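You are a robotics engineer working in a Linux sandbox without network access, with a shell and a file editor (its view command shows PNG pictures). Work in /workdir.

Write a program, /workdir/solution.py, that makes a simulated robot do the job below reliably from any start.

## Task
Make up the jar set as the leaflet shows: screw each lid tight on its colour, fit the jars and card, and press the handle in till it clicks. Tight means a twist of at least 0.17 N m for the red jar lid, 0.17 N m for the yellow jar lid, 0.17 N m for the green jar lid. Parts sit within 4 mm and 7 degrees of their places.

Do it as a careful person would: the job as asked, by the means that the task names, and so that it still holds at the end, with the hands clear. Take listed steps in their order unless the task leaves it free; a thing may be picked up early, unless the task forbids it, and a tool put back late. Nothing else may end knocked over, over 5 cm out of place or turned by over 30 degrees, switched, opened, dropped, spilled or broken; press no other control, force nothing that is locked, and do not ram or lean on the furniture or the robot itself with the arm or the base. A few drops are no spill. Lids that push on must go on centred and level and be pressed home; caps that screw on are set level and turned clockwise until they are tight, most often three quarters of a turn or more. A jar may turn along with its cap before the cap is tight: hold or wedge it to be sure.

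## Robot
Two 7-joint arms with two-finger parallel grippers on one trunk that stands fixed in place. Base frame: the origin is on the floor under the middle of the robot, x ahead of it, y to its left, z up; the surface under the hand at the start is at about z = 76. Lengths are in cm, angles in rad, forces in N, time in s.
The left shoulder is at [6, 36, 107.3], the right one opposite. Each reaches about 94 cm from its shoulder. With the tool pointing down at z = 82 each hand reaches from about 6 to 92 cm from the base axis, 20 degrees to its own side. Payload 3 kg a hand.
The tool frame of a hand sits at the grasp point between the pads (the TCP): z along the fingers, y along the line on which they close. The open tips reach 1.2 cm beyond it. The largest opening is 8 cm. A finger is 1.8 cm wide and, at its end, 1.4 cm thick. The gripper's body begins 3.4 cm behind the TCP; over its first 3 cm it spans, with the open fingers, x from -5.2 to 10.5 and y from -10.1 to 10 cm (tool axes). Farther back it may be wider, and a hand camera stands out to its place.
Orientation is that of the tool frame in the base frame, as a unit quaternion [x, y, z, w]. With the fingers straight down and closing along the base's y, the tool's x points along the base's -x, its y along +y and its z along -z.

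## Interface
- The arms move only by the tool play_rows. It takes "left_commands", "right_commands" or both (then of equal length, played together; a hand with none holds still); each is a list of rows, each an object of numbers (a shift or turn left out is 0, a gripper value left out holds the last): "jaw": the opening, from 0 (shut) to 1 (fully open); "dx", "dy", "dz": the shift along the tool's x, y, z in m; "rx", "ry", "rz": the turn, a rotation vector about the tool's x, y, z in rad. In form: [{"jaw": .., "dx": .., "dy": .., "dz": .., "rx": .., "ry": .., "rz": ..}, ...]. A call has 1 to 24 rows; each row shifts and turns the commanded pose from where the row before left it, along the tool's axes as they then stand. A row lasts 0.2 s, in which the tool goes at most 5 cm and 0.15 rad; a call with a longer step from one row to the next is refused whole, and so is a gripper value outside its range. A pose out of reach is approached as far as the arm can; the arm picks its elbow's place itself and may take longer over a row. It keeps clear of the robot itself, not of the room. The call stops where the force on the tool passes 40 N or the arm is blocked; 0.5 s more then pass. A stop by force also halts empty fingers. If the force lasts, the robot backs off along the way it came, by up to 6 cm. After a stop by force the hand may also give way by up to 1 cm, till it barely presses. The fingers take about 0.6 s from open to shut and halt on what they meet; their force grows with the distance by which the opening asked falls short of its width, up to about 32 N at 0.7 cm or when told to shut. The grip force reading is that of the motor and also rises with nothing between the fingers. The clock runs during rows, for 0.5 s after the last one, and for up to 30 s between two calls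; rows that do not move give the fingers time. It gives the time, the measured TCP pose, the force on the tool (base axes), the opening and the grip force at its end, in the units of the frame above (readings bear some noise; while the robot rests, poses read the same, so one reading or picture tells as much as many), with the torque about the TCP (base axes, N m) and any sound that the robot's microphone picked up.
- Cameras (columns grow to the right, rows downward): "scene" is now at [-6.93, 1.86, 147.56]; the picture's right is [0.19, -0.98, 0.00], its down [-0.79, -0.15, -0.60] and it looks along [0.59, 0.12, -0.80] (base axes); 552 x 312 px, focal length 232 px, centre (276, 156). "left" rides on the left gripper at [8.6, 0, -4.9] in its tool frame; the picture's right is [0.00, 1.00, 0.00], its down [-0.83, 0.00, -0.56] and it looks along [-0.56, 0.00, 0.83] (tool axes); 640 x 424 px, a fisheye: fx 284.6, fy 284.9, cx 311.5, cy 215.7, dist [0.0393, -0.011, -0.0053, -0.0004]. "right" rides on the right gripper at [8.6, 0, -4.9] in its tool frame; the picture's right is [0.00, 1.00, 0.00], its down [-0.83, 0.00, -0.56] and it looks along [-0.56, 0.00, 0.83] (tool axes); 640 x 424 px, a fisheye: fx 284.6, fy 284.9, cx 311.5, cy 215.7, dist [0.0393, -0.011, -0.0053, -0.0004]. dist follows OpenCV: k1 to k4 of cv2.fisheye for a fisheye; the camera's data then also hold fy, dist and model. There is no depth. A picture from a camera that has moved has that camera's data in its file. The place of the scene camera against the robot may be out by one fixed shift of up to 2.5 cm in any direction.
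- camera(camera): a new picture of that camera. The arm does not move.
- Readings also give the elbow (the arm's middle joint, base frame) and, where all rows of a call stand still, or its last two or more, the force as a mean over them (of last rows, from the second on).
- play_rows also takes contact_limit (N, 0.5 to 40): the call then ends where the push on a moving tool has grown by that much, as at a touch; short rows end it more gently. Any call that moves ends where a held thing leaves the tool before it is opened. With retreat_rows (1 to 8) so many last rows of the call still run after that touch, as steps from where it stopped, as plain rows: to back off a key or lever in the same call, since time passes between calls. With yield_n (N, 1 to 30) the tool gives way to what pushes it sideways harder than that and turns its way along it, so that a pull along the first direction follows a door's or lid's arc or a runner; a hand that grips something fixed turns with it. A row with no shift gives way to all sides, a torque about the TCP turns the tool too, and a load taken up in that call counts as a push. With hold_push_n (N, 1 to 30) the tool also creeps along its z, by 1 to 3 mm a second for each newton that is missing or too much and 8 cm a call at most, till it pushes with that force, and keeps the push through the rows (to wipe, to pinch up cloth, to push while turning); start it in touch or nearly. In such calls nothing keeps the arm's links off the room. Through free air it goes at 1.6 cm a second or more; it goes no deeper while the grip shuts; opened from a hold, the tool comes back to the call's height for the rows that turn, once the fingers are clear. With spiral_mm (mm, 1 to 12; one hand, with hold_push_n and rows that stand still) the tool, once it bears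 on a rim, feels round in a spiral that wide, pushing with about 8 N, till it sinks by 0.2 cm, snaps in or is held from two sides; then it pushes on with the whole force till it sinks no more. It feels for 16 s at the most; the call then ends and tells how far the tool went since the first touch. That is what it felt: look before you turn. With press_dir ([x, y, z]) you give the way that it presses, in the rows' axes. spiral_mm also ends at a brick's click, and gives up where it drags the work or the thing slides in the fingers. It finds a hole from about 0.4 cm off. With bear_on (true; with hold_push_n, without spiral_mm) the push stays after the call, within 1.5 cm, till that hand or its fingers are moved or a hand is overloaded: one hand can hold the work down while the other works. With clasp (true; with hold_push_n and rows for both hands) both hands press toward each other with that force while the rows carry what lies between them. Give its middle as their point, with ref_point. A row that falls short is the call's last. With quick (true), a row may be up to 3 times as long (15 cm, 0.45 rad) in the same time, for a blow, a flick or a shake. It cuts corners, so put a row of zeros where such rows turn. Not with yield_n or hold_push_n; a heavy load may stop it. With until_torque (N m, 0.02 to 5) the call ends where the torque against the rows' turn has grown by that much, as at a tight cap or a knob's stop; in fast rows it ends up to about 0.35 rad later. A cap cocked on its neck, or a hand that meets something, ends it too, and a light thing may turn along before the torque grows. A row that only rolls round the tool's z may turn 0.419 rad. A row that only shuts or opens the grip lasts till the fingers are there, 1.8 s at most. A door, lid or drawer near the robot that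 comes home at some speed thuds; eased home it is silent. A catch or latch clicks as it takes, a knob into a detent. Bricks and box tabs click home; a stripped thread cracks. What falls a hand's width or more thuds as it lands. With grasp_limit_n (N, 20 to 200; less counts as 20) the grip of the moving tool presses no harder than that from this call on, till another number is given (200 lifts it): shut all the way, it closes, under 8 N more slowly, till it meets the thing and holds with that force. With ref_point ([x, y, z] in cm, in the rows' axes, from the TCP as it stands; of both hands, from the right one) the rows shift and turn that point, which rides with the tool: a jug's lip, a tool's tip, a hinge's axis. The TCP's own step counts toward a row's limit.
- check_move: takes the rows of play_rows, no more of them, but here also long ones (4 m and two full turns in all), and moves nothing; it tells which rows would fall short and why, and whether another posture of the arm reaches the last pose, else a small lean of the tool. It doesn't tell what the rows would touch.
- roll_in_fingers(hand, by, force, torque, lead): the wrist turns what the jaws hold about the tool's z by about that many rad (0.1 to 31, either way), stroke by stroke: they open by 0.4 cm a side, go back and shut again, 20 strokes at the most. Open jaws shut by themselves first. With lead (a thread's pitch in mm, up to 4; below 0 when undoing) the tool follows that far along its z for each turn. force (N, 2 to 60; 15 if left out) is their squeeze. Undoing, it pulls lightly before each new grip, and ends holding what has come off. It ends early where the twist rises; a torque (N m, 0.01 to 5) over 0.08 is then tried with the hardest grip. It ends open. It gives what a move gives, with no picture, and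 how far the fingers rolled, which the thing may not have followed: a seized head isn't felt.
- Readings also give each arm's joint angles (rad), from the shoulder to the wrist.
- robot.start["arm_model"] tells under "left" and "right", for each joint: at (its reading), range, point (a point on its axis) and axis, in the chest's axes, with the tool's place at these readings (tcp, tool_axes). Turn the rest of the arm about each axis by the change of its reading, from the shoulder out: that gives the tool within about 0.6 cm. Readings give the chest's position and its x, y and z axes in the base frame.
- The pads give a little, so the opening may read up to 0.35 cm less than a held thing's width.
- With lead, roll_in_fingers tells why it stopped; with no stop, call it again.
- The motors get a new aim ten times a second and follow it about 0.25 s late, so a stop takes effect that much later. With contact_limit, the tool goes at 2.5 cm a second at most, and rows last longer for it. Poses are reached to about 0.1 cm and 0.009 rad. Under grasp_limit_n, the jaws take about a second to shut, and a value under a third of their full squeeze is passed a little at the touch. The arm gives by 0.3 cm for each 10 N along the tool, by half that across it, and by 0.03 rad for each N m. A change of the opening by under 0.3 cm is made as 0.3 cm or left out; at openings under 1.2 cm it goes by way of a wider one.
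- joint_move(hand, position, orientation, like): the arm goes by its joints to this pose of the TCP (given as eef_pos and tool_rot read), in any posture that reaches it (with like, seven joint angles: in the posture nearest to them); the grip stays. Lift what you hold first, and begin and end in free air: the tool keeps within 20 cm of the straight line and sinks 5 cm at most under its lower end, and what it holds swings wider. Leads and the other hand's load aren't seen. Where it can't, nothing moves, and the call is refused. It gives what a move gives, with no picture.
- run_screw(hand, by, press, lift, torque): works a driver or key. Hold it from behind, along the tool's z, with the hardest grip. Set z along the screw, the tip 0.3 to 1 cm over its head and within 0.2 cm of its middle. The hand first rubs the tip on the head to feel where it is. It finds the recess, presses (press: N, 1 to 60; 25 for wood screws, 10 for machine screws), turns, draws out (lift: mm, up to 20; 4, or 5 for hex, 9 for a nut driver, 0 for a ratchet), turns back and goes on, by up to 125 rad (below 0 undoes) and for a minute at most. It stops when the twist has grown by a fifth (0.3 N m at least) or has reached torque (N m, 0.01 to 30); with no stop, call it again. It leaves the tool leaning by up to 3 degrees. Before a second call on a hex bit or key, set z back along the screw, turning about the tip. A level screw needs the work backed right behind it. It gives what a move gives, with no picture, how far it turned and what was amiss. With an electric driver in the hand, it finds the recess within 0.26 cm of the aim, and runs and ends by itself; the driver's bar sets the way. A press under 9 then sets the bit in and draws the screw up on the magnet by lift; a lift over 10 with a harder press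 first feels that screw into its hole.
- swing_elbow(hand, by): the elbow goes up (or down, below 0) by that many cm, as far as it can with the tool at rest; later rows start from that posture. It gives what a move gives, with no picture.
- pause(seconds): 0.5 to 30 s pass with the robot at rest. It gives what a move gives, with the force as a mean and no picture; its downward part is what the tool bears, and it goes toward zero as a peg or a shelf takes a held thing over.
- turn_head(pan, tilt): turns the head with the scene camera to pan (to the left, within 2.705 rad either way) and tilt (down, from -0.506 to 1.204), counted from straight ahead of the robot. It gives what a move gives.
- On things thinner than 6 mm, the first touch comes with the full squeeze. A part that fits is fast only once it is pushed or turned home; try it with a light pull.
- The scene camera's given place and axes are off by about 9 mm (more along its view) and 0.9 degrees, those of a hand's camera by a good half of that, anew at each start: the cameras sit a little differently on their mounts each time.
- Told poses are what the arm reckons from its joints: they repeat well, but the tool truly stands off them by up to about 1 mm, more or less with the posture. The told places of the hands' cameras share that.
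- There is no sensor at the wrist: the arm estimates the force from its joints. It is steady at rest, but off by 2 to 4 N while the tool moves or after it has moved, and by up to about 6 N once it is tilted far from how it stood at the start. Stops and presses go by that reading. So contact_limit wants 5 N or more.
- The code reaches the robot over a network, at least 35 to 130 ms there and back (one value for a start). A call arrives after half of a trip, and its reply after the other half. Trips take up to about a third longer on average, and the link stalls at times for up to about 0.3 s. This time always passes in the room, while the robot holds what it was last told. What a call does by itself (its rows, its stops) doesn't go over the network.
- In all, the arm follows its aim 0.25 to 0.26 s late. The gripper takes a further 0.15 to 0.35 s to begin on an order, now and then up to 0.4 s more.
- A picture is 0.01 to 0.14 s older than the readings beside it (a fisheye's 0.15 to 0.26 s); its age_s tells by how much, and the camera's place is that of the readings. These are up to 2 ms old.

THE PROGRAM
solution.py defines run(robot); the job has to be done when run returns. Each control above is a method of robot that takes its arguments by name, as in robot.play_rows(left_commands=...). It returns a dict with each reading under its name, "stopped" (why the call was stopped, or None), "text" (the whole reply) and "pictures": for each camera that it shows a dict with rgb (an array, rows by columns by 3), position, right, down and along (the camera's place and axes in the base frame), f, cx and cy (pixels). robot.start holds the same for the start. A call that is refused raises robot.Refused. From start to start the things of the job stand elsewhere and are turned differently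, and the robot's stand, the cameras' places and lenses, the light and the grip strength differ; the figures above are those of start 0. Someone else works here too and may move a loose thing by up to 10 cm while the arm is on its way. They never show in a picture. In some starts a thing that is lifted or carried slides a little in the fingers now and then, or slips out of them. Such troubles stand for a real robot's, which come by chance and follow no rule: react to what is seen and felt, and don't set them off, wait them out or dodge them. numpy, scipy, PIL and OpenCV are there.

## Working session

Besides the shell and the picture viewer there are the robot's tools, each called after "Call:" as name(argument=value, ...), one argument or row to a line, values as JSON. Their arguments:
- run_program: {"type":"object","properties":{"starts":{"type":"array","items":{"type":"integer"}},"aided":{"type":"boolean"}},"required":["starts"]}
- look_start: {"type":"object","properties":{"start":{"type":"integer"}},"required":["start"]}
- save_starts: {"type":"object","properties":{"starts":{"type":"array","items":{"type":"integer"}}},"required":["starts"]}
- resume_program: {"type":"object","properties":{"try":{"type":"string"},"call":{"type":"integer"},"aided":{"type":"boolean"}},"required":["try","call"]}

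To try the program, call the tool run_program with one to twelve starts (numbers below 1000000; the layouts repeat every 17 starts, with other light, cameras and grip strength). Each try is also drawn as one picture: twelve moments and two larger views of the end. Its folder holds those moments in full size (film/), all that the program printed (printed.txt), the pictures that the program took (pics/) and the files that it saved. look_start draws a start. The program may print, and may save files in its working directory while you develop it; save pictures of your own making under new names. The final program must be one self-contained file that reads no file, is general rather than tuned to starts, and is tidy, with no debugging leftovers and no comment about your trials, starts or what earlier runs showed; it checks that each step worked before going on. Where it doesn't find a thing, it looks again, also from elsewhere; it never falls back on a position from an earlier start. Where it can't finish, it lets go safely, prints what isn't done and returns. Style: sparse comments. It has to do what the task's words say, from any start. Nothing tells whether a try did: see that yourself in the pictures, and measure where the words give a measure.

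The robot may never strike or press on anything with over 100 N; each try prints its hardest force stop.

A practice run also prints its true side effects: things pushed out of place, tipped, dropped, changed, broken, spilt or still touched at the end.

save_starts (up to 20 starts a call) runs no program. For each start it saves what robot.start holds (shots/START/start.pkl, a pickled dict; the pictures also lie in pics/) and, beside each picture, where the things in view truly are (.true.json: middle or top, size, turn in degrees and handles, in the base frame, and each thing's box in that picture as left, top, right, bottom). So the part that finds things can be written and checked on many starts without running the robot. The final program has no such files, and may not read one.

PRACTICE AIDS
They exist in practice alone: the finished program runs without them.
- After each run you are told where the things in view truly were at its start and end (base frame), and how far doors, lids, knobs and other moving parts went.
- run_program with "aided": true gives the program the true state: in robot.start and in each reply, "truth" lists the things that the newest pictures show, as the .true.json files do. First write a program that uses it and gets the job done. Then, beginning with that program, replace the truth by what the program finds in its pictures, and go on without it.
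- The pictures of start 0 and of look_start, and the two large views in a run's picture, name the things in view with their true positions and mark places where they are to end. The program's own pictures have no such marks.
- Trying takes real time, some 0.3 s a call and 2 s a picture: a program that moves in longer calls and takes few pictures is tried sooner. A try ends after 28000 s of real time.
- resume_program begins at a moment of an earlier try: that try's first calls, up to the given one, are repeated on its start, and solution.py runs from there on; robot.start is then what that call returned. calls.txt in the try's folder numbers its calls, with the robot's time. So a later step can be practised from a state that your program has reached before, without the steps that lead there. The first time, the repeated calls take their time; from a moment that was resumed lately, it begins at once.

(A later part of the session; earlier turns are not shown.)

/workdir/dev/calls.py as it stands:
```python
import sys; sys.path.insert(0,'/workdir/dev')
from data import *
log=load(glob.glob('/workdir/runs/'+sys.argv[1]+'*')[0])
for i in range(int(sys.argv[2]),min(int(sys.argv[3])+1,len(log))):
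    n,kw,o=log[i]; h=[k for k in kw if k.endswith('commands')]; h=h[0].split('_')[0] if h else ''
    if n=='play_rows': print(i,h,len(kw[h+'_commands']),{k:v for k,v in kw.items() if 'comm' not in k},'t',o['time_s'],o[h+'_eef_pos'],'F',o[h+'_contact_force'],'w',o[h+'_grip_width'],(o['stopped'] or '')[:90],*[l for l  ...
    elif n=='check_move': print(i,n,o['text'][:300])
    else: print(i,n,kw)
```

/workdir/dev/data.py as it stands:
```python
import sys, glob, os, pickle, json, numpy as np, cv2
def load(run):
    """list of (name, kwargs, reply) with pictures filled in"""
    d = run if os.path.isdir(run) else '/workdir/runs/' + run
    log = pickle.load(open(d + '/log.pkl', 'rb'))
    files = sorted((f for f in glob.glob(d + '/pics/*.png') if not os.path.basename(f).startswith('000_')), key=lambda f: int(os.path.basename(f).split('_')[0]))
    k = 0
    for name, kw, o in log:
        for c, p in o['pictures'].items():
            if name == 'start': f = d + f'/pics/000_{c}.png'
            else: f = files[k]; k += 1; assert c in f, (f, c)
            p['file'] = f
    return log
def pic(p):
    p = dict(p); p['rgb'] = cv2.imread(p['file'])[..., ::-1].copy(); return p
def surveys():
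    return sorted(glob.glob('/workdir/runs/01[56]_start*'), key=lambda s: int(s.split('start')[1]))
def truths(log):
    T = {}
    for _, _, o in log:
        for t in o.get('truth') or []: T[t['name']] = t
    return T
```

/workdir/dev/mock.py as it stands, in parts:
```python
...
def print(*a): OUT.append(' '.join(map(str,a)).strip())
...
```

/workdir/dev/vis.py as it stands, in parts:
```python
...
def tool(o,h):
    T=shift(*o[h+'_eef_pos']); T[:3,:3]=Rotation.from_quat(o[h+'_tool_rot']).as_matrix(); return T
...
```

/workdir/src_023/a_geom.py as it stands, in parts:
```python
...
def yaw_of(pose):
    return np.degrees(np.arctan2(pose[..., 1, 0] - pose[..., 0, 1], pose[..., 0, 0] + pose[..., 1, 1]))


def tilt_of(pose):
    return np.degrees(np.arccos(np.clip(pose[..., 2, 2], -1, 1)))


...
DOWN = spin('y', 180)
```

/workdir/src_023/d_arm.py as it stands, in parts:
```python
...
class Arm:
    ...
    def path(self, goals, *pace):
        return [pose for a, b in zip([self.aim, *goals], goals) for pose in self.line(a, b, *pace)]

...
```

Call:
run_program(
  starts=[104,105,106,110,111,107],
  aided=true,
)

```text
start 104: the program ran to its end; ended at 583 s after 415 calls; force stops 0; side effects: none; picture: runs/024_start104/film.png
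truly, at the start (base frame, cm): wooden jar carrier middle [68.7, 9.3, 78.4], turned -90.0 degrees; red sweet jar middle [66.9, 33.0, 80.5], turned -155.0 degrees; yellow sweet jar middle [52.9, 27.6, 80.5], turned -63.0 degrees; green sweet jar middle [76.5, 33.8, 80.5], turned -63.0 degrees; whale card middle [75.1, -11.8, 79.7], turned -90.0 degrees; red jar lid middle [57.1, 3.5, 77.7], turned -50.0 degrees; yellow jar lid middle [49.4, 2.7, 77.3], turned -6.0 degrees; green jar lid middle [50.3, -14.9, 77.5], turned -86.0 degrees; carrying handle middle [66.6, -23.2, 83.8], turned 0.0 degrees; handle holder middle [66.6, -23.2, 77.9], turned 0.0 degrees; beige work board middle [65.6, 9.3, 76.4], turned -90.0 degrees; slotted block middle [75.1, -11.8, 77.7], turned -90.0 degrees
truly, at the end (base frame, cm): wooden jar carrier middle [68.6, 9.4, 78.4], turned -93.0 degrees; red sweet jar middle [69.9, 16.0, 81.3], turned 172.0 degrees; yellow sweet jar middle [69.5, 9.4, 81.3], turned -97.0 degrees; green sweet jar middle [69.1, 2.8, 81.3], turned 172.0 degrees; whale card middle [65.1, 9.7, 80.0], turned -93.0 degrees; red jar lid middle [69.9, 16.0, 84.5], turned -171.0 degrees; yellow jar lid middle [69.5, 9.4, 84.5], turned -98.0 degrees; green jar lid middle [69.1, 2.8, 84.5], turned 147.0 degrees; carrying handle middle [69.5, 9.4, 84.1], turned 87.0 degrees

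start 105: the program ran to its end; ended at 166 s after 173 calls; force stops 0; side effects: none; picture: runs/024_start105/film.png
truly, at the start (base frame, cm): wooden jar carrier middle [46.0, 17.8, 78.4], turned 167.0 degrees; red sweet jar middle [37.4, 40.8, 80.5], turned 87.0 degrees; yellow sweet jar middle [42.4, 33.2, 80.5], turned 75.0 degrees; green sweet jar middle [57.9, 40.2, 80.5], turned 50.0 degrees; whale card middle [59.1, -3.7, 79.7], turned -90.0 degrees; red jar lid middle [34.3, 1.4, 77.5], turned 42.0 degrees; yellow jar lid middle [55.7, 29.3, 77.7], turned 32.0 degrees; green jar lid middle [46.7, -0.2, 77.7], turned -101.0 degrees; carrying handle middle [50.5, -15.1, 83.8], turned 0.0 degrees; handle holder middle [50.5, -15.1, 77.9], turned 0.0 degrees; slotted block middle [59.1, -3.7, 77.7], turned -90.0 degrees; beige work board middle [49.8, 17.4, 76.4], turned -90.0 degrees; gift with a red bow middle [76.0, 45.7, 85.9], turned -89.0 degrees; leaflet middle [76.3, 11.7, 89.3], turned -89.0 degrees; maroon gift middle [76.1, 45.9, 79.2], turned -91.0 degrees
truly, at the end (base frame, cm): wooden jar carrier middle [45.8, 17.8, 78.4], turned 168.0 degrees; red sweet jar middle [52.0, 15.5, 81.3], turned 78.0 degrees; yellow sweet jar middle [45.5, 16.9, 81.3], turned 78.0 degrees; green sweet jar middle [39.1, 18.2, 81.3], turned 79.0 degrees; whale card middle [59.1, -3.7, 79.7], turned -90.0 degrees; red jar lid middle [34.3, 1.4, 77.5], turned 42.0 degrees; yellow jar lid middle [55.7, 29.3, 77.7], turned 32.0 degrees; green jar lid middle [46.7, -0.2, 77.7], turned -101.0 degrees; carrying handle middle [50.5, -15.1, 83.8], turned 0.0 degrees; beige work board middle [49.8, 17.4, 76.4], turned -90.0 degrees; slotted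 block middle [59.1, -3.7, 77.7], turned -90.0 degrees; leaflet middle [76.3, 11.7, 89.3], turned -89.0 degrees
truly, parts that move: upper blank right front tab turns from 90 (shut) to 0 (open) degrees: -0 at the start, -0 to -0 on the way, -0 at the end
[103] red lid: no way to take the red lid to its place
[109] red lid: no way to take the red lid to its place
[115] red lid: no way to take the red lid to its place
[121] red lid: no way to take the red lid to its place
[127] red lid: no way to take the red lid to its place
[133] red lid: no way to take the red lid to its place
[139] red lid: no way to take the red lid to its place
[145] red lid: no way to take the red lid to its place
[151] red lid: no way to take the red lid to its place
[157] red lid: no way to take the red lid to its place
[163] red lid: no way to take the red lid to its place
[169] red lid: no way to take the red lid to its place
[169] Not done: the red lid and what follows it.
[173] The left hand is not clear: the left arm does not get there

start 106: the program ran to its end; ended at 755 s after 529 calls; force stops 0; side effects: none; picture: runs/024_start106/film.png
truly, at the start (base frame, cm): wooden jar carrier middle [68.1, 15.6, 78.4], turned -89.0 degrees; red sweet jar middle [64.4, 45.6, 80.5], turned 16.0 degrees; yellow sweet jar middle [52.0, 9.7, 80.5], turned 101.0 degrees; green sweet jar middle [53.6, 25.9, 80.5], turned 74.0 degrees; whale card middle [74.9, -5.2, 79.7], turned -89.0 degrees; red jar lid middle [53.4, -9.0, 77.7], turned 98.0 degrees; yellow jar lid middle [68.5, -1.9, 77.7], turned 13.0 degrees; green jar lid middle [59.2, -1.4, 77.7], turned -71.0 degrees; carrying handle middle [66.6, -16.9, 83.8], turned 1.0 degrees; beige work board middle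 [65.0, 15.6, 76.4], turned -89.0 degrees; leaflet middle [91.5, 11.1, 89.3], turned -90.0 degrees; gift with a red bow middle [91.0, 45.7, 85.9], turned -89.0 degrees; handle holder middle [66.6, -16.9, 77.9], turned 1.0 degrees; maroon gift middle [91.1, 45.9, 79.2], turned -91.0 degrees; slotted block middle [74.9, -5.2, 77.7], turned -89.0 degrees
truly, at the end (base frame, cm): wooden jar carrier middle [71.4, 15.1, 78.4], turned -126.0 degrees; red sweet jar middle [76.1, 19.9, 81.3], turned -40.0 degrees; yellow sweet jar middle [72.2, 14.5, 81.3], turned 57.0 degrees; green sweet jar middle [68.3, 9.2, 81.3], turned 50.0 degrees; whale card middle [68.5, 17.3, 80.0], turned -126.0 degrees; red jar lid middle [76.1, 19.9, 84.5], turned -4.0 degrees; yellow jar lid middle [72.2, 14.5, 84.5], turned -114.0 degrees; green jar lid middle [68.3, 9.2, 84.5], turned -174.0 degrees; carrying handle middle [72.2, 14.5, 84.1], turned 54.0 degrees
truly, parts that move: upper blank right front tab turns from 90 (shut) to 0 (open) degrees: -0 at the start, -0 to -0 on the way, -0 at the end
[39] red jar: it slipped from the fingers
[83] yellow jar: it slipped from the fingers
[127] green jar: it slipped from the fingers
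[423] green lid: it does not sit in its place
[440] green lid: the green lid is not where it was seen

start 110: the program ran to its end; ended at 634 s after 447 calls; force stops 0; side effects: none; picture: runs/024_start110/film.png
truly, at the start (base frame, cm): wooden jar carrier middle [73.0, 4.7, 78.4], turned -90.0 degrees; red sweet jar middle [69.9, 37.7, 80.5], turned 18.0 degrees; yellow sweet jar middle [75.5, 25.5, 80.5], turned 175.0 degrees; green sweet jar middle [63.5, 16.7, 80.5], turned -85.0 degrees; whale card middle [79.4, -16.3, 79.7], turned -90.0 degrees; red jar lid middle [56.7, -19.9, 77.7], turned 1.0 degrees; yellow jar lid middle [56.3, 4.3, 77.7], turned 113.0 degrees; green jar lid middle [62.5, -7.5, 77.7], turned 91.0 degrees; carrying handle middle [70.9, -27.8, 83.8], turned 0.0 degrees; handle holder middle [70.9, -27.8, 77.9], turned 0.0 degrees; beige work board middle [69.9, 4.7, 76.4], turned -90.0 degrees; slotted block middle [79.4, -16.3, 77.7], turned -90.0 degrees; gift with a red bow middle [96.0, 35.7, 85.9], turned -89.0 degrees
truly, at the end (base frame, cm): wooden jar carrier middle [71.8, 5.1, 78.4], turned -103.0 degrees; red sweet jar middle [74.2, 11.3, 81.3], turned -18.0 degrees; yellow sweet jar middle [72.8, 4.9, 81.3], turned 73.0 degrees; green sweet jar middle [71.3, -1.5, 81.3], turned 163.0 degrees; whale card middle [68.4, 6.0, 80.0], turned -103.0 degrees; red jar lid middle [74.2, 11.3, 84.5], turned -81.0 degrees; yellow jar lid middle [72.8, 4.9, 84.5], turned 31.0 degrees; green jar lid middle [71.3, -1.5, 84.5], turned 52.0 degrees; carrying handle middle [72.8, 4.9, 84.1], turned 77.0 degrees
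truly, parts that move: upper blank right front tab turns from 90 (shut) to 0 (open) degrees: -0 at the start, -0 to -0 on the way, -0 at the end
[83] green jar: it slipped from the fingers

start 111: the program ran to its end; ended at 693 s after 464 calls; force stops 0; side effects: none; picture: runs/024_start111/film.png
truly, at the start (base frame, cm): wooden jar carrier middle [73.4, 6.2, 78.4], turned -91.0 degrees; red sweet jar middle [59.0, 13.0, 80.5], turned 8.0 degrees; yellow sweet jar middle [59.0, 39.2, 80.5], turned -65.0 degrees; green sweet jar middle [82.0, 39.1, 80.5], turned -157.0 degrees; whale card middle [79.6, -14.9, 79.7], turned -91.0 degrees; red jar lid middle [54.6, -1.6, 77.4], turned 18.0 degrees; yellow jar lid middle [64.6, -1.4, 77.7], turned 97.0 degrees; green jar lid middle [60.9, -12.9, 77.7], turned -125.0 degrees; carrying handle middle [71.0, -26.3, 83.8], turned -1.0 degrees; handle holder middle [71.0, -26.3, 77.9], turned -1.0 degrees; slotted block middle [79.6, -14.9, 77.7], turned -91.0 degrees; beige work board middle [70.3, 6.2, 76.4], turned -91.0 degrees; gift with a red bow middle [96.0, 30.7, 85.9], turned -89.0 degrees; leaflet middle [96.7, -1.4, 89.3], turned -89.0 degrees; maroon gift middle [96.1, 30.9, 79.2], turned -91.0 degrees
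truly, at the end (base frame, cm): wooden jar carrier middle [64.7, 14.3, 78.4], turned -96.0 degrees; red sweet jar middle [66.4, 20.8, 81.3], turned -12.0 degrees; yellow sweet jar middle [65.7, 14.2, 81.3], turned -91.0 degrees; green sweet jar middle [65.0, 7.6, 81.3], turned -101.0 degrees; whale card middle [61.3, 14.8, 80.0], turned -96.0 degrees; red jar lid middle [66.4, 20.8, 84.5], turned 20.0 degrees; yellow jar lid middle [65.7, 14.2, 84.5], turned 55.0 degrees; green jar lid middle [65.0, 7.6, 84.5], turned 172.0 degrees; carrying handle middle [65.7, 14.2, 84.1], turned 84.0 degrees
truly, parts that move: upper blank right front tab turns from 90 (shut) to 0 (open) degrees: -0 at the start, -0 to -0 on the way, -0 at the end; upper blank right wall turns from 90 (shut) to 0 (open) degrees: 0 at the start, 0 to 0 on the way, 0 at the end; upper blank front wall turns from 90 (shut) to 0 (open) degrees: 0 at the start, 0 to 0 on the way, 0 at the end; lower blank right front tab turns from 90 (shut) to 0 (open) degrees: -0 at the start, -0 to -0 on the way, -0 at the end

start 107: the program ran to its end; ended at 826 s after 763 calls; force stops 1, the hardest at 40 N; side effects: none; picture: runs/024_start107/film.png
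truly, at the start (base frame, cm): wooden jar carrier middle [69.9, 17.0, 78.4], turned -5.0 degrees; red sweet jar middle [60.8, 58.9, 78.5], turned -156.0 degrees; yellow sweet jar middle [62.8, 29.3, 80.5], turned 36.0 degrees; green sweet jar middle [76.9, 34.2, 80.5], turned -138.0 degrees; whale card middle [80.0, -5.0, 79.7], turned -90.0 degrees; red jar lid middle [60.0, 5.4, 77.7], turned 175.0 degrees; yellow jar lid middle [68.9, 0.0, 77.7], turned 36.0 degrees; green jar lid middle [54.5, -8.4, 77.4], turned 35.0 degrees; carrying handle middle [71.5, -16.5, 83.8], turned 0.0 degrees; beige work board middle [70.5, 16.0, 76.4], turned -90.0 degrees; handle holder middle [71.5, -16.5, 77.9], turned 0.0 degrees; slotted block middle [80.0, -5.0, 77.7], turned -90.0 degrees
truly, at the end (base frame, cm): wooden jar carrier middle [70.0, 16.9, 78.4], turned -5.0 degrees; red sweet jar middle [63.6, 18.3, 81.3], turned 84.0 degrees; yellow sweet jar middle [70.0, 17.8, 81.3], turned 85.0 degrees; green sweet jar middle [76.7, 17.2, 81.3], turned 175.0 degrees; whale card middle [80.0, -5.0, 79.7], turned -90.0 degrees; red jar lid middle [60.5, 31.0, 77.7], turned 69.0 degrees; yellow jar lid middle [68.9, 0.0, 77.7], turned 36.0 degrees; green jar lid middle [54.5, -8.4, 77.4], turned 35.0 degrees; carrying handle middle [71.5, -16.5, 83.8], turned 0.0 degrees
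truly, parts that move: upper blank right front tab turns from 90 (shut) to 0 (open) degrees: -0 at the start, -0 to -0 on the way, -0 at the end
[172] red lid: it does not sit down on the neck
[223] red lid: it does not sit down on the neck
[274] red lid: it does not sit down on the neck
[341] red lid: it does not sit down on the neck
[392] red lid: it does not sit down on the neck
[443] red lid: it does not sit down on the neck
[460] red lid: it slipped from the fingers
[532] red lid: it does not sit down on the neck
[583] red lid: it does not sit down on the neck
[650] red lid: it does not sit down on the neck
[701] red lid: it does not sit down on the neck
[752] red lid: it does not sit down on the neck
[761] Not done: the red lid and what follows it.
```

```bash
cd /workdir; sed -n '/green jar/,$p' runs/024_start105/debug.txt | tail -n +4 | sed -E 's/ +/ /g' | cut -c1-130 | sed -n '8,40p'; python dev/calls.py 024_start105 84 105 | cut -c1-330;  python dev/calls.py 024_start105 169 175 | cut -c1-330
```

```text
[53] confirm red jar was (-0.02 0.00 0.05 -0.6 0.0) fit (0.09 0.03 0.05 -0.5 0.0) sh 0.96 n 23 lk 0.89
[54] way yellow jar left 0.6 grip 0 twist 35 58
[57] confirm yellow jar was (-0.01 0.05 0.05 0.5 0.0) fit (-0.00 0.04 0.05 0.4 0.0) sh 0.92 n 11 lk 0.74
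[63] confirm carrier was (0.07 -0.08 -0.00 0.6 0.0) fit (-0.01 -0.05 -0.00 0.5 0.0) sh 0.84 n 87 lk 0.75
[63] refit red jar was (0.01 0.05 0.05 -0.5 0.0) fit (0.01 0.03 0.05 -1.1 0.0) sh 1.00 n 14 lk 0.00
[63] load yellow jar was (0.07 0.01 -0.01 -0.5 0.3) fit (0.14 -0.00 -0.09 -0.5 0.2) sh 1.00 n 12 lk 0.00
[66] load yellow jar was (-0.00 0.08 0.02 -0.3 0.2) fit (0.08 0.06 -0.06 -0.3 0.3) sh 1.00 n 12 lk 0.00
[66] confirm carrier was (-0.01 -0.05 -0.00 0.5 0.0) fit (0.01 0.04 -0.00 0.5 0.0) sh 0.68 n 23 lk 0.51
[69] short -0.00 [0. 0.] 
[75] confirm carrier was (0.01 0.04 -0.00 0.5 0.0) fit (-0.04 -0.08 -0.00 0.5 0.0) sh 0.83 n 74 lk 0.74
[75] refit red jar was (-0.02 0.00 0.05 -1.2 0.0) fit (-0.04 0.01 0.05 -1.2 0.0) sh 0.00 n 0 lk 0.00
[75] confirm yellow jar was (0.11 0.05 0.05 -0.5 0.0) fit (0.06 -0.01 0.05 -0.5 0.0) sh 1.00 n 24 lk 0.90
[76] way green jar left 1.2 grip 3 twist -13 66
[79] confirm green jar was (-0.04 -0.04 0.05 -0.6 0.0) fit (-0.17 0.15 0.05 -0.6 0.0) sh 1.00 n 12 lk 0.76
[85] confirm carrier was (-0.04 -0.08 -0.00 0.5 0.0) fit (-0.08 0.02 -0.00 0.7 0.0) sh 0.86 n 80 lk 0.59
[85] refit red jar was (-0.05 0.12 0.05 -1.0 0.0) fit (-0.07 0.13 0.05 -1.0 0.0) sh 0.00 n 0 lk 0.00
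[85] refit yellow jar was (0.02 0.09 0.05 -0.3 0.0) fit (-0.06 0.11 0.05 -0.4 0.0) sh 0.96 n 23 lk 0.00
[85] load green jar was (-0.08 0.10 0.06 -0.7 0.2) fit (0.13 0.05 -0.01 -0.7 0.4) sh 1.00 n 12 lk 0.00
[88] load green jar was (0.12 -0.04 -0.07 -0.3 0.3) fit (0.14 -0.05 -0.07 -0.3 0.3) sh 1.00 n 12 lk 0.00
[88] confirm carrier was (-0.08 0.02 -0.00 0.7 0.0) fit (0.00 0.02 -0.00 0.6 0.0) sh 0.63 n 19 lk 0.51
[91] short 0.20 [0. 0.] 
[97] confirm carrier was (0.00 0.12 -0.00 -0.4 0.0) fit (-0.06 0.01 -0.00 -0.2 0.0) sh 0.82 n 66 lk 0.53
[97] refit red jar was (-0.03 0.02 0.05 -0.9 0.0) fit (-0.05 0.03 0.05 -0.9 0.0) sh 0.00 n 0 lk 0.00
[97] refit yellow jar was (-0.04 0.10 0.05 -0.3 0.0) fit (-0.06 0.06 0.05 -0.7 0.0) sh 1.00 n 12 lk 0.00
[97] confirm green jar was (0.11 0.23 0.05 -1.4 0.0) fit (-0.00 0.06 0.02 -0.8 0.0) sh 0.96 n 23 lk 0.56
[98] cannot pass left 0.7855502057518504
[99] cannot pass left 0.8105502057518505
[100] cannot pass left 0.9110664161030206
[101] cannot pass left 1.3422656164011553
[102] cannot pass left 1.4672656164011553
[103] cannot pass left 1.7129319680968496
[103] red lid: no way to take the red lid to its place
[104] cannot pass left 0.7855502057518504
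84 pause {'seconds': 0.5}
85 camera {'camera': 'left'}
86 left 6 {} t 143.1 [38.81, 18.4, 85.97] F [-2.0, 1.2, -1.9] w 5.08 
87 pause {'seconds': 0.5}
88 camera {'camera': 'left'}
89 left 1 {} t 145.1 [38.97, 18.56, 86.0] F [-1.5, 0.6, -1.5] w 5.08 
90 pause {'seconds': 0.5}
91 left 13 {'contact_limit': 7} t 149.3 [39.09, 18.21, 82.94] F [-0.9, 1.6, -1.1] w 5.08 
92 left 1 {} t 150.4 [39.1, 18.22, 82.94] F [-0.5, 1.3, 0.0] w 6.67 
93 left 4 {} t 152.6 [36.73, 18.7, 87.23] F [-0.6, 1.3, -1.2] w 6.67 
94 pause {'seconds': 0.5}
95 left 6 {} t 155.4 [34.69, 9.89, 93.98] F [-1.1, 0.4, -0.4] w 6.67 
96 pause {'seconds': 0.5}
97 camera {'camera': 'left'}
98 check_move left hand would fall short: row 4, 5, 6, 7, 8, 9 (row 4: joint 5, 6 at its end (1 is at the shoulder); short by 15.3 cm and 0.576 rad; another posture of the arm reaches the last pose)
99 check_move left hand would fall short: row 4, 5, 6, 7, 8, 9 (row 4: joint 3, 5 at its end (1 is at the shoulder); short by 22.5 cm and 1.065 rad; another posture of the arm reaches the last pose)
100 check_move left hand would fall short: row 4, 5, 6, 7, 8, 9 (row 4: joint 3, 5 at its end (1 is at the shoulder); short by 23.3 cm and 0.436 rad; another posture of the arm reaches the last pose)
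101 check_move left hand would fall short: row 2, 3, 4, 5, 6, 7, 8, 9, 10, 11, 12, 13 (row 2: joint 6, 7 at its end (1 is at the shoulder); short by 0.6 cm and 0.14 rad; another posture of the arm reaches the last pose)
102 check_move left hand would fall short: row 2, 3, 4, 5, 6, 7, 8, 9, 10, 11, 12, 13 (row 2: joint 5, 6, 7 at its end (1 is at the shoulder); short by 1.6 cm and 0.401 rad; another posture of the arm reaches the last pose)
103 check_move left hand would fall short: row 4, 5, 6, 7, 8, 9 (row 4: joint 3, 5 at its end (1 is at the shoulder); short by 23.3 cm and 0.297 rad; another posture of the arm reaches the last pose)
104 check_move left hand would fall short: row 4, 5, 6, 7, 8, 9 (row 4: joint 5, 6 at its end (1 is at the shoulder); short by 15.3 cm and 0.576 rad; another posture of the arm reaches the last pose)
105 check_move left hand would fall short: row 4, 5, 6, 7, 8, 9 (row 4: joint 3, 5 at its end (1 is at the shoulder); short by 22.5 cm and 1.065 rad; another posture of the arm reaches the last pose)
169 check_move left hand would fall short: row 4, 5, 6, 7, 8, 9 (row 4: joint 3, 5 at its end (1 is at the shoulder); short by 23.3 cm and 0.297 rad; another posture of the arm reaches the last pose)
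170 left 14 {} t 162.4 [35.25, 21.96, 98.63] F [-0.7, 0.8, -0.2] w 6.67 
171 pause {'seconds': 0.5}
172 left 10 {} t 164.4 [35.2, 23.07, 98.8] F [-1.0, -0.2, 0.8] w 6.67 
173 pause {'seconds': 0.5}
```

```bash
cd /workdir; awk -F'[][]' '$2>=100 && $2<=226' runs/024_start107/debug.txt | sed -E 's/ +/ /g' | cut -c1-130
```

```text
[102] confirm carrier was (-0.02 0.04 0.00 0.3 0.0) fit (0.02 0.00 0.00 0.2 0.0) sh 0.91 n 51 lk 0.58
[102] refit red jar was (0.06 0.11 0.05 -0.1 -180.0) fit (0.07 -0.04 0.05 -0.1 -180.0) sh 0.00 n 0 lk 0.00
[102] refit yellow jar was (0.03 -0.04 0.05 0.4 0.0) fit (-0.01 -0.04 0.05 0.6 0.0) sh 1.00 n 12 lk 0.00
[102] load green jar was (-0.05 -0.03 -0.05 0.3 0.1) fit (0.03 -0.04 -0.13 0.3 0.1) sh 1.00 n 12 lk 0.00
[105] load green jar was (-0.07 -0.03 0.02 -0.2 0.2) fit (0.02 -0.03 -0.06 -0.2 0.3) sh 1.00 n 12 lk 0.00
[105] confirm carrier was (0.02 0.00 0.00 0.2 0.0) fit (0.02 0.00 0.00 0.2 0.0) sh 0.00 n 0 lk 0.46
[108] short -0.01 [0. 0.] 
[114] confirm carrier was (0.02 0.00 0.00 0.2 0.0) fit (-0.02 -0.01 0.00 0.1 0.0) sh 1.00 n 42 lk 0.53
[114] refit red jar was (0.03 0.10 0.05 -0.2 -180.0) fit (0.03 -0.05 0.05 -0.2 -180.0) sh 0.00 n 0 lk 0.00
[114] refit yellow jar was (-0.05 -0.06 0.05 0.6 0.0) fit (-0.03 -0.06 0.05 0.6 0.0) sh 1.00 n 12 lk 0.00
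[114] confirm green jar was (0.02 -0.04 0.05 0.2 0.0) fit (0.03 -0.12 0.06 0.2 0.0) sh 0.92 n 22 lk 0.70
[115] way red lid left 1.2 grip 0 twist 98 102
[118] confirm red lid was (-0.05 0.01 0.00 0.0 0.0) fit (0.02 -0.01 0.00 0.0 0.0) sh 0.93 n 28 lk 0.92
[124] confirm carrier was (-0.02 -0.01 0.00 0.1 0.0) fit (-0.12 0.04 0.00 0.1 0.0) sh 0.67 n 60 lk 0.54
[124] refit red jar was (-0.07 0.16 0.05 -0.3 -180.0) fit (-0.13 -0.20 0.05 -0.3 -180.0) sh 0.83 n 19 lk 0.00
[124] refit yellow jar was (-0.13 -0.00 0.05 0.5 0.0) fit (-0.04 0.05 0.05 0.5 0.0) sh 0.00 n 0 lk 0.00
[124] refit green jar was (-0.07 -0.07 0.06 0.1 0.0) fit (-0.11 -0.01 0.05 0.1 0.0) sh 0.00 n 0 lk 0.00
[124] load red lid was (-0.02 -0.04 0.02 0.0 0.2) fit (0.02 -0.05 0.09 0.0 0.5) sh 0.91 n 20 lk 0.00
[127] load red lid was (-0.02 -0.07 0.01 0.0 0.1) fit (0.02 -0.04 0.07 0.0 0.4) sh 1.00 n 22 lk 0.00
[127] confirm carrier was (-0.12 0.04 0.00 0.1 0.0) fit (-0.07 0.03 0.00 0.2 0.0) sh 0.71 n 66 lk 0.63
[130] short 0.67 [0. 0.] 
[131] load red lid was (0.02 -0.00 -0.03 0.0 0.1) fit (0.08 0.04 0.02 0.0 0.6) sh 0.95 n 21 lk 0.00
[135] short 0.70 [0. 0.15] 
[136] load red lid was (-0.01 0.02 0.00 0.0 -0.6) fit (0.02 0.05 0.07 0.0 -0.7) sh 0.95 n 21 lk 0.00
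[140] short 0.68 [ 0. -0.15] 
[141] load red lid was (0.03 -0.01 -0.02 0.0 0.1) fit (0.09 0.03 0.03 0.0 0.6) sh 1.00 n 22 lk 0.00
[145] short 0.68 [0.17 0. ] 
[146] load red lid was (0.02 -0.02 -0.02 0.0 0.3) fit (0.06 0.01 0.04 0.0 0.5) sh 0.95 n 21 lk 0.00
[150] short 0.70 [-0.17 0. ] 
[151] load red lid was (0.05 -0.02 0.00 0.0 -0.6) fit (0.09 0.02 0.06 0.0 -0.6) sh 0.95 n 21 lk 0.00
[155] short 0.69 [0.18 0.18] 
[156] load red lid was (-0.03 0.01 -0.01 0.0 0.1) fit (0.02 0.05 0.05 0.0 0.5) sh 0.95 n 21 lk 0.00
[160] short 0.68 [-0.18 -0.18] 
[161] load red lid was (0.00 -0.04 -0.02 0.0 0.1) fit (0.04 -0.01 0.05 0.0 0.4) sh 0.95 n 21 lk 0.00
[165] short 0.69 [ 0.18 -0.18] 
[166] load red lid was (0.04 0.02 -0.01 0.0 0.1) fit (0.09 0.06 0.05 0.0 0.5) sh 1.00 n 22 lk 0.00
[170] short 0.70 [-0.18 0.18] 
[171] load red lid was (0.01 -0.02 0.00 0.0 -0.6) fit (0.04 0.01 0.06 0.0 -0.7) sh 1.00 n 22 lk 0.00
[172] red lid: it does not sit down on the neck
[175] confirm carrier was (-0.07 0.03 0.00 0.2 0.0) fit (-0.08 0.03 0.00 0.2 0.0) sh 0.72 n 55 lk 0.45
[175] refit red jar was (-0.10 -0.23 0.05 -0.1 -180.0) fit (-0.08 0.12 0.05 -0.1 -180.0) sh 0.83 n 20 lk 0.00
[175] refit yellow jar was (-0.10 -0.01 0.05 0.7 0.0) fit (-0.01 0.04 0.05 0.7 0.0) sh 0.00 n 0 lk 0.00
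[175] refit green jar was (-0.04 -0.06 0.06 0.3 0.0) fit (-0.08 -0.00 0.05 0.3 0.0) sh 0.00 n 0 lk 0.00
[175] load red lid was (0.05 -0.06 0.29 0.0 -1.8) fit (0.10 -0.06 0.04 0.0 0.1) sh 0.90 n 18 lk 0.00
[178] load red lid was (0.04 -0.03 0.02 0.0 -2.0) fit (0.07 -0.01 0.02 0.0 0.0) sh 0.95 n 19 lk 0.00
[178] confirm carrier was (-0.08 0.03 0.00 0.2 0.0) fit (-0.06 0.07 0.00 0.6 0.0) sh 0.70 n 67 lk 0.63
[181] short 0.78 [0. 0.] 
[182] load red lid was (0.03 -0.03 0.08 0.0 -1.0) fit (0.07 -0.00 0.06 0.0 0.8) sh 1.00 n 20 lk 0.00
[186] short 0.79 [0. 0.15] 
[187] load red lid was (0.03 0.01 0.09 0.0 -1.0) fit (0.06 0.03 0.08 0.0 0.5) sh 1.00 n 20 lk 0.00
[191] short 0.76 [ 0. -0.15] 
[192] load red lid was (-0.06 0.03 0.06 0.0 -1.0) fit (-0.01 0.07 0.03 0.0 0.4) sh 1.00 n 20 lk 0.00
[196] short 0.77 [0.17 0. ] 
[197] load red lid was (-0.03 -0.00 0.07 0.0 -1.0) fit (0.01 0.03 0.05 0.0 0.3) sh 1.00 n 20 lk 0.00
[201] short 0.75 [-0.17 0. ] 
[202] load red lid was (0.02 0.03 0.05 0.0 0.0) fit (0.04 0.05 0.03 0.0 0.4) sh 1.00 n 21 lk 0.00
[206] short 0.75 [0.18 0.18] 
[207] load red lid was (-0.00 -0.01 0.05 0.0 0.0) fit (0.02 0.00 0.03 0.0 0.4) sh 1.00 n 21 lk 0.00
[211] short 0.75 [-0.18 -0.18] 
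[212] load red lid was (0.01 -0.00 0.05 0.0 0.0) fit (0.03 0.02 0.03 0.0 0.5) sh 0.95 n 20 lk 0.00
[216] short 0.75 [ 0.18 -0.18] 
[217] load red lid was (-0.00 -0.04 0.05 0.0 0.0) fit (0.05 0.00 0.00 0.0 0.7) sh 1.00 n 20 lk 0.00
[221] short 0.75 [-0.18 0.18] 
[222] load red lid was (0.01 0.03 0.05 0.0 0.0) fit (0.05 0.06 0.02 0.0 0.6) sh 1.00 n 20 lk 0.00
[223] red lid: it does not sit down on the neck
[226] confirm carrier was (-0.06 0.07 0.00 0.6 0.0) fit (-0.07 0.02 0.00 0.3 0.0) sh 0.86 n 64 lk 0.49
[226] refit red jar was (-0.18 0.19 0.05 0.0 -180.0) fit (-0.18 0.18 0.05 -0.2 -180.0) sh 0.83 n 20 lk 0.00
[226] refit yellow jar was (-0.09 -0.03 0.05 0.8 0.0) fit (0.00 0.02 0.05 0.8 0.0) sh 0.00 n 0 lk 0.00
[226] refit green jar was (-0.03 -0.07 0.06 0.4 0.0) fit (-0.07 -0.01 0.05 0.4 0.0) sh 0.00 n 0 lk 0.00
[226] load red lid was (-0.04 0.01 0.04 0.0 0.0) fit (0.01 0.00 0.01 0.0 0.5) sh 1.00 n 21 lk 0.00
```

```bash
cd /workdir; python - <<'EOF'
import sys; sys.path.insert(0,'/workdir/dev')
from vis import *
log=load('024_start105')
print([ (round(j['range'][0],2),round(j['range'][1],2)) for j in log[0][2]['arm_model']['left']['joints']] if 'joints' in log[0][2]['arm_model']['left'] else log[0][2]['arm_model']['left'])
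for i,(n,kw,o) in enumerate(log):
    if n=='pause' and (i<98 or i>168):
        t=tool(o,'left'); 
        if i>26 or 'left_commands' in log[i-1][1]: print(i,t[:3,3].round(0),'yaw %.0f tilt %.0f'%(yaw_of(t@DOWN),tilt_of(t@DOWN)),np.array(o['left_joint angles']),o['left_elbow'])
EOF
head -22 runs/024_start107/debug.txt | sed -E 's/ +/ /g' | cut -c1-130; python dev/show.py 024_start107 2 1.2 30 45 54 124
```

```text
{'at': [-0.11641, -0.25429, -0.00576, 2.18533, -0.00175, 1.21021, -0.1206], 'range': [[-2.86234, 2.86234], [-1.72788, 1.72788], [-2.86234, 2.86234], [0.10472, 3.03687], [-2.86234, 2.86234], [-0.57596, 3.12414], [-3.64774, 2.07694]], 'point': [[6.0, 36.0, 0.0], [6.0, 36.0, 0.0], [-1.89, 35.08, 30.58], [6.03, 36.05, 32.66], [44.59, 40.77, 26.84], [44.59, 40.77, 26.84], [53.32, 41.84, 16.15]], 'axis': [[0.0, 0.0, -1.0], [-0.1162, 0.9932, 0.0], [0.2498, 0.0292, -0.9679], [-0.1218, 0.9926, -0.0015], [-0.9289, -0.1135, 0.3525], [-0.1212, 0.9926, 0.0002], [-0.0003, -0.0002, 1.0]], 'slides': [False, False, False, False, False, False, False], 'tcp': [53.33, 41.84, 6.15], 'tool_axes': [[-1.0, -0.0009, -0.0003], [-0.0009, 1.0, 0.0002], [0.0003, 0.0002, -1.0]]}
4 [ 46.  25. 102.] yaw 75 tilt 0 [-0.13 -0.36  0.39  2.56  0.17  0.92  1.44] [2.49, 32.39, 139.6]
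7 [ 44.  33. 104.] yaw 0 tilt 0 [ 0.03 -0.47  0.04  2.63  0.03  0.98  0.06] [-1.11, 35.78, 139.21]
10 [ 46.  45. 101.] yaw -85 tilt 0 [ 0.17 -0.36 -0.39  2.59 -0.17  0.89 -1.57] [2.7, 39.71, 139.59]
13 [47. 37. 97.] yaw -160 tilt 0 [ 0.45 -0.29 -0.49  2.64 -0.2   0.77 -2.67] [5.88, 40.41, 139.69]
16 [ 36.  46. 108.] yaw 0 tilt 0 [-0.26 -0.76 -0.05  2.73 -0.04  1.18 -0.28] [-9.49, 32.31, 135.8]
27 [ 36.  46. 108.] yaw 0 tilt 0 [-0.26 -0.76 -0.05  2.73 -0.04  1.18 -0.28] [-9.49, 32.31, 135.8]
31 [ 36.  46. 108.] yaw 0 tilt 0 [-0.26 -0.76 -0.05  2.73 -0.04  1.18 -0.28] [-9.49, 32.31, 135.8]
34 [37. 41. 89.] yaw -93 tilt 0 [ 0.15 -0.34 -0.38  2.98 -0.27  0.5  -1.59] [3.39, 39.49, 139.7]
40 [54. 24. 94.] yaw 167 tilt 0 [ 0.67  0.04 -0.44  2.4   0.03  0.7  -3.15] [15.09, 33.18, 138.6]
43 [52. 16. 86.] yaw -103 tilt 0 [ 0.83  0.27 -0.39  2.38  0.21  0.52 -1.53] [19.0, 26.6, 135.8]
46 [52. 16. 86.] yaw -102 tilt 0 [ 0.83  0.27 -0.4   2.38  0.2   0.53 -1.5 ] [18.89, 26.49, 135.8]
50 [52. 16. 88.] yaw -102 tilt 0 [ 0.82  0.21 -0.39  2.39  0.16  0.56 -1.48] [18.01, 27.79, 136.49]
52 [54. 24. 94.] yaw -13 tilt 0 [ 0.81  0.04 -0.57  2.4   0.03  0.7  -0.01] [14.89, 33.11, 138.58]
56 [42. 33. 89.] yaw -14 tilt 0 [ 0.7  -0.22 -0.69  2.83 -0.3   0.5   0.04] [8.89, 40.39, 139.49]
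62 [48. 26. 94.] yaw -13 tilt 0 [ 0.92 -0.18 -0.69  2.61 -0.18  0.68  0.15] [10.59, 38.7, 139.5]
65 [46. 17. 86.] yaw -12 tilt 0 [ 1.01  0.12 -0.54  2.6   0.14  0.44  0.13] [15.31, 29.19, 137.91]
68 [46. 17. 86.] yaw -13 tilt 0 [ 1.01  0.11 -0.54  2.61  0.14  0.44  0.13] [15.2, 29.3, 137.89]
72 [46. 17. 88.] yaw -12 tilt 0 [ 1.05  0.06 -0.6   2.6   0.08  0.49  0.17] [14.3, 30.8, 138.39]
74 [48. 26. 94.] yaw -12 tilt 0 [ 0.9  -0.18 -0.68  2.61 -0.17  0.68  0.15] [10.39, 38.7, 139.5]
78 [55. 42. 88.] yaw -41 tilt 30 [ 0.87  0.29 -1.01  2.46  1.43  0.61 -2.06] [19.88, 30.5, 136.3]
84 [41. 27. 94.] yaw -13 tilt 30 [ 0.27 -0.33  0.32  2.99  1.28 -0.09 -0.93] [2.51, 34.32, 139.69]
87 [39. 18. 86.] yaw -12 tilt 30 [ 0.73  0.12  0.    3.01  0.52 -0.52 -0.01] [14.9, 28.01, 137.71]
90 [39. 19. 86.] yaw -12 tilt 31 [ 0.73  0.12 -0.    3.01  0.53 -0.53 -0.01] [14.9, 28.01, 137.71]
94 [37. 19. 87.] yaw -12 tilt 29 [-0.43  0.1   1.28  3.03  0.86 -0.53 -0.26] [14.41, 31.19, 138.51]
96 [35. 10. 94.] yaw -12 tilt 30 [-0.74  0.08  1.9   2.64  1.92 -0.52 -1.12] [11.19, 30.1, 138.99]
171 [35. 22. 99.] yaw -8 tilt 20 [-2.17  0.28  2.86  2.59  2.66 -0.57 -2.23] [7.29, 38.2, 139.91]
173 [35. 23. 99.] yaw -8 tilt 20 [-2.22  0.3   2.86  2.59  2.69 -0.57 -2.3 ] [6.8, 38.8, 139.8]
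[28] confirm card was (-0.01 -0.02 -0.00 -0.0 0.0) fit (0.21 -0.14 -0.00 -0.0 0.0) sh 0.50 n 58 lk 0.81
[28] confirm handle was (-0.03 -0.04 -0.00 0.0 0.0) fit (-0.11 0.01 -0.00 0.4 0.0) sh 0.72 n 273 lk 0.96
[28] found carrier was (0.00 -0.01 0.00 0.2 0.0)
[28] found holder was (-0.03 -0.04 0.05 0.0 0.0)
[28] found block was (-0.01 -0.02 0.05 -0.0 0.0)
[28] found card was (0.21 -0.14 -0.00 -0.0 0.0)
[28] found handle was (-0.11 0.01 -0.00 0.4 0.0)
[28] found red jar was (-0.27 0.58 0.05 1.5 0.0)
[28] found red lid was (-0.05 0.01 0.00 0.0 0.0)
[28] found yellow jar was (-0.02 0.01 0.05 0.5 0.0)
[28] found yellow lid was (-0.05 0.01 0.00 0.0 0.0)
[28] found green jar was (-0.04 -0.02 0.05 -0.1 0.0)
[28] found green lid was (-0.04 0.02 0.02 0.0 -2.3)
[32] way red jar left 0.6 grip 5 twist -23 -4
[35] confirm red jar was (-0.27 0.58 0.05 1.5 0.0) fit (-0.23 0.48 0.05 1.2 0.0) sh 1.00 n 12 lk 0.58
[41] load red jar was (-0.01 0.02 -0.44 -0.1 -178.7) fit (0.05 -0.02 -0.53 -0.1 -178.6) sh 1.00 n 12 lk 0.00
[44] short -0.45 [0. 0.] 
[48] way red jar left 1.0 grip 0 twist 8 -33
[51] confirm red jar was (-0.02 -0.04 0.05 -0.0 -180.0) fit (-0.22 0.04 0.05 -0.8 -180.0) sh 0.92 n 11 lk 0.53
[58] confirm carrier was (0.00 -0.01 0.00 0.2 0.0) fit (-0.04 -0.10 0.00 0.0 0.0) sh 0.75 n 51 lk 0.91
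[58] load red jar was (0.20 -0.08 -0.03 -0.8 -179.7) fit (-0.01 -0.07 -0.51 -0.8 -179.4) sh 1.00 n 12 lk 0.00
[61] load red jar was (0.02 -0.05 -0.46 -1.3 -178.9) fit (0.01 -0.11 -0.54 -1.3 -178.6) sh 1.00 n 12 lk 0.00
```

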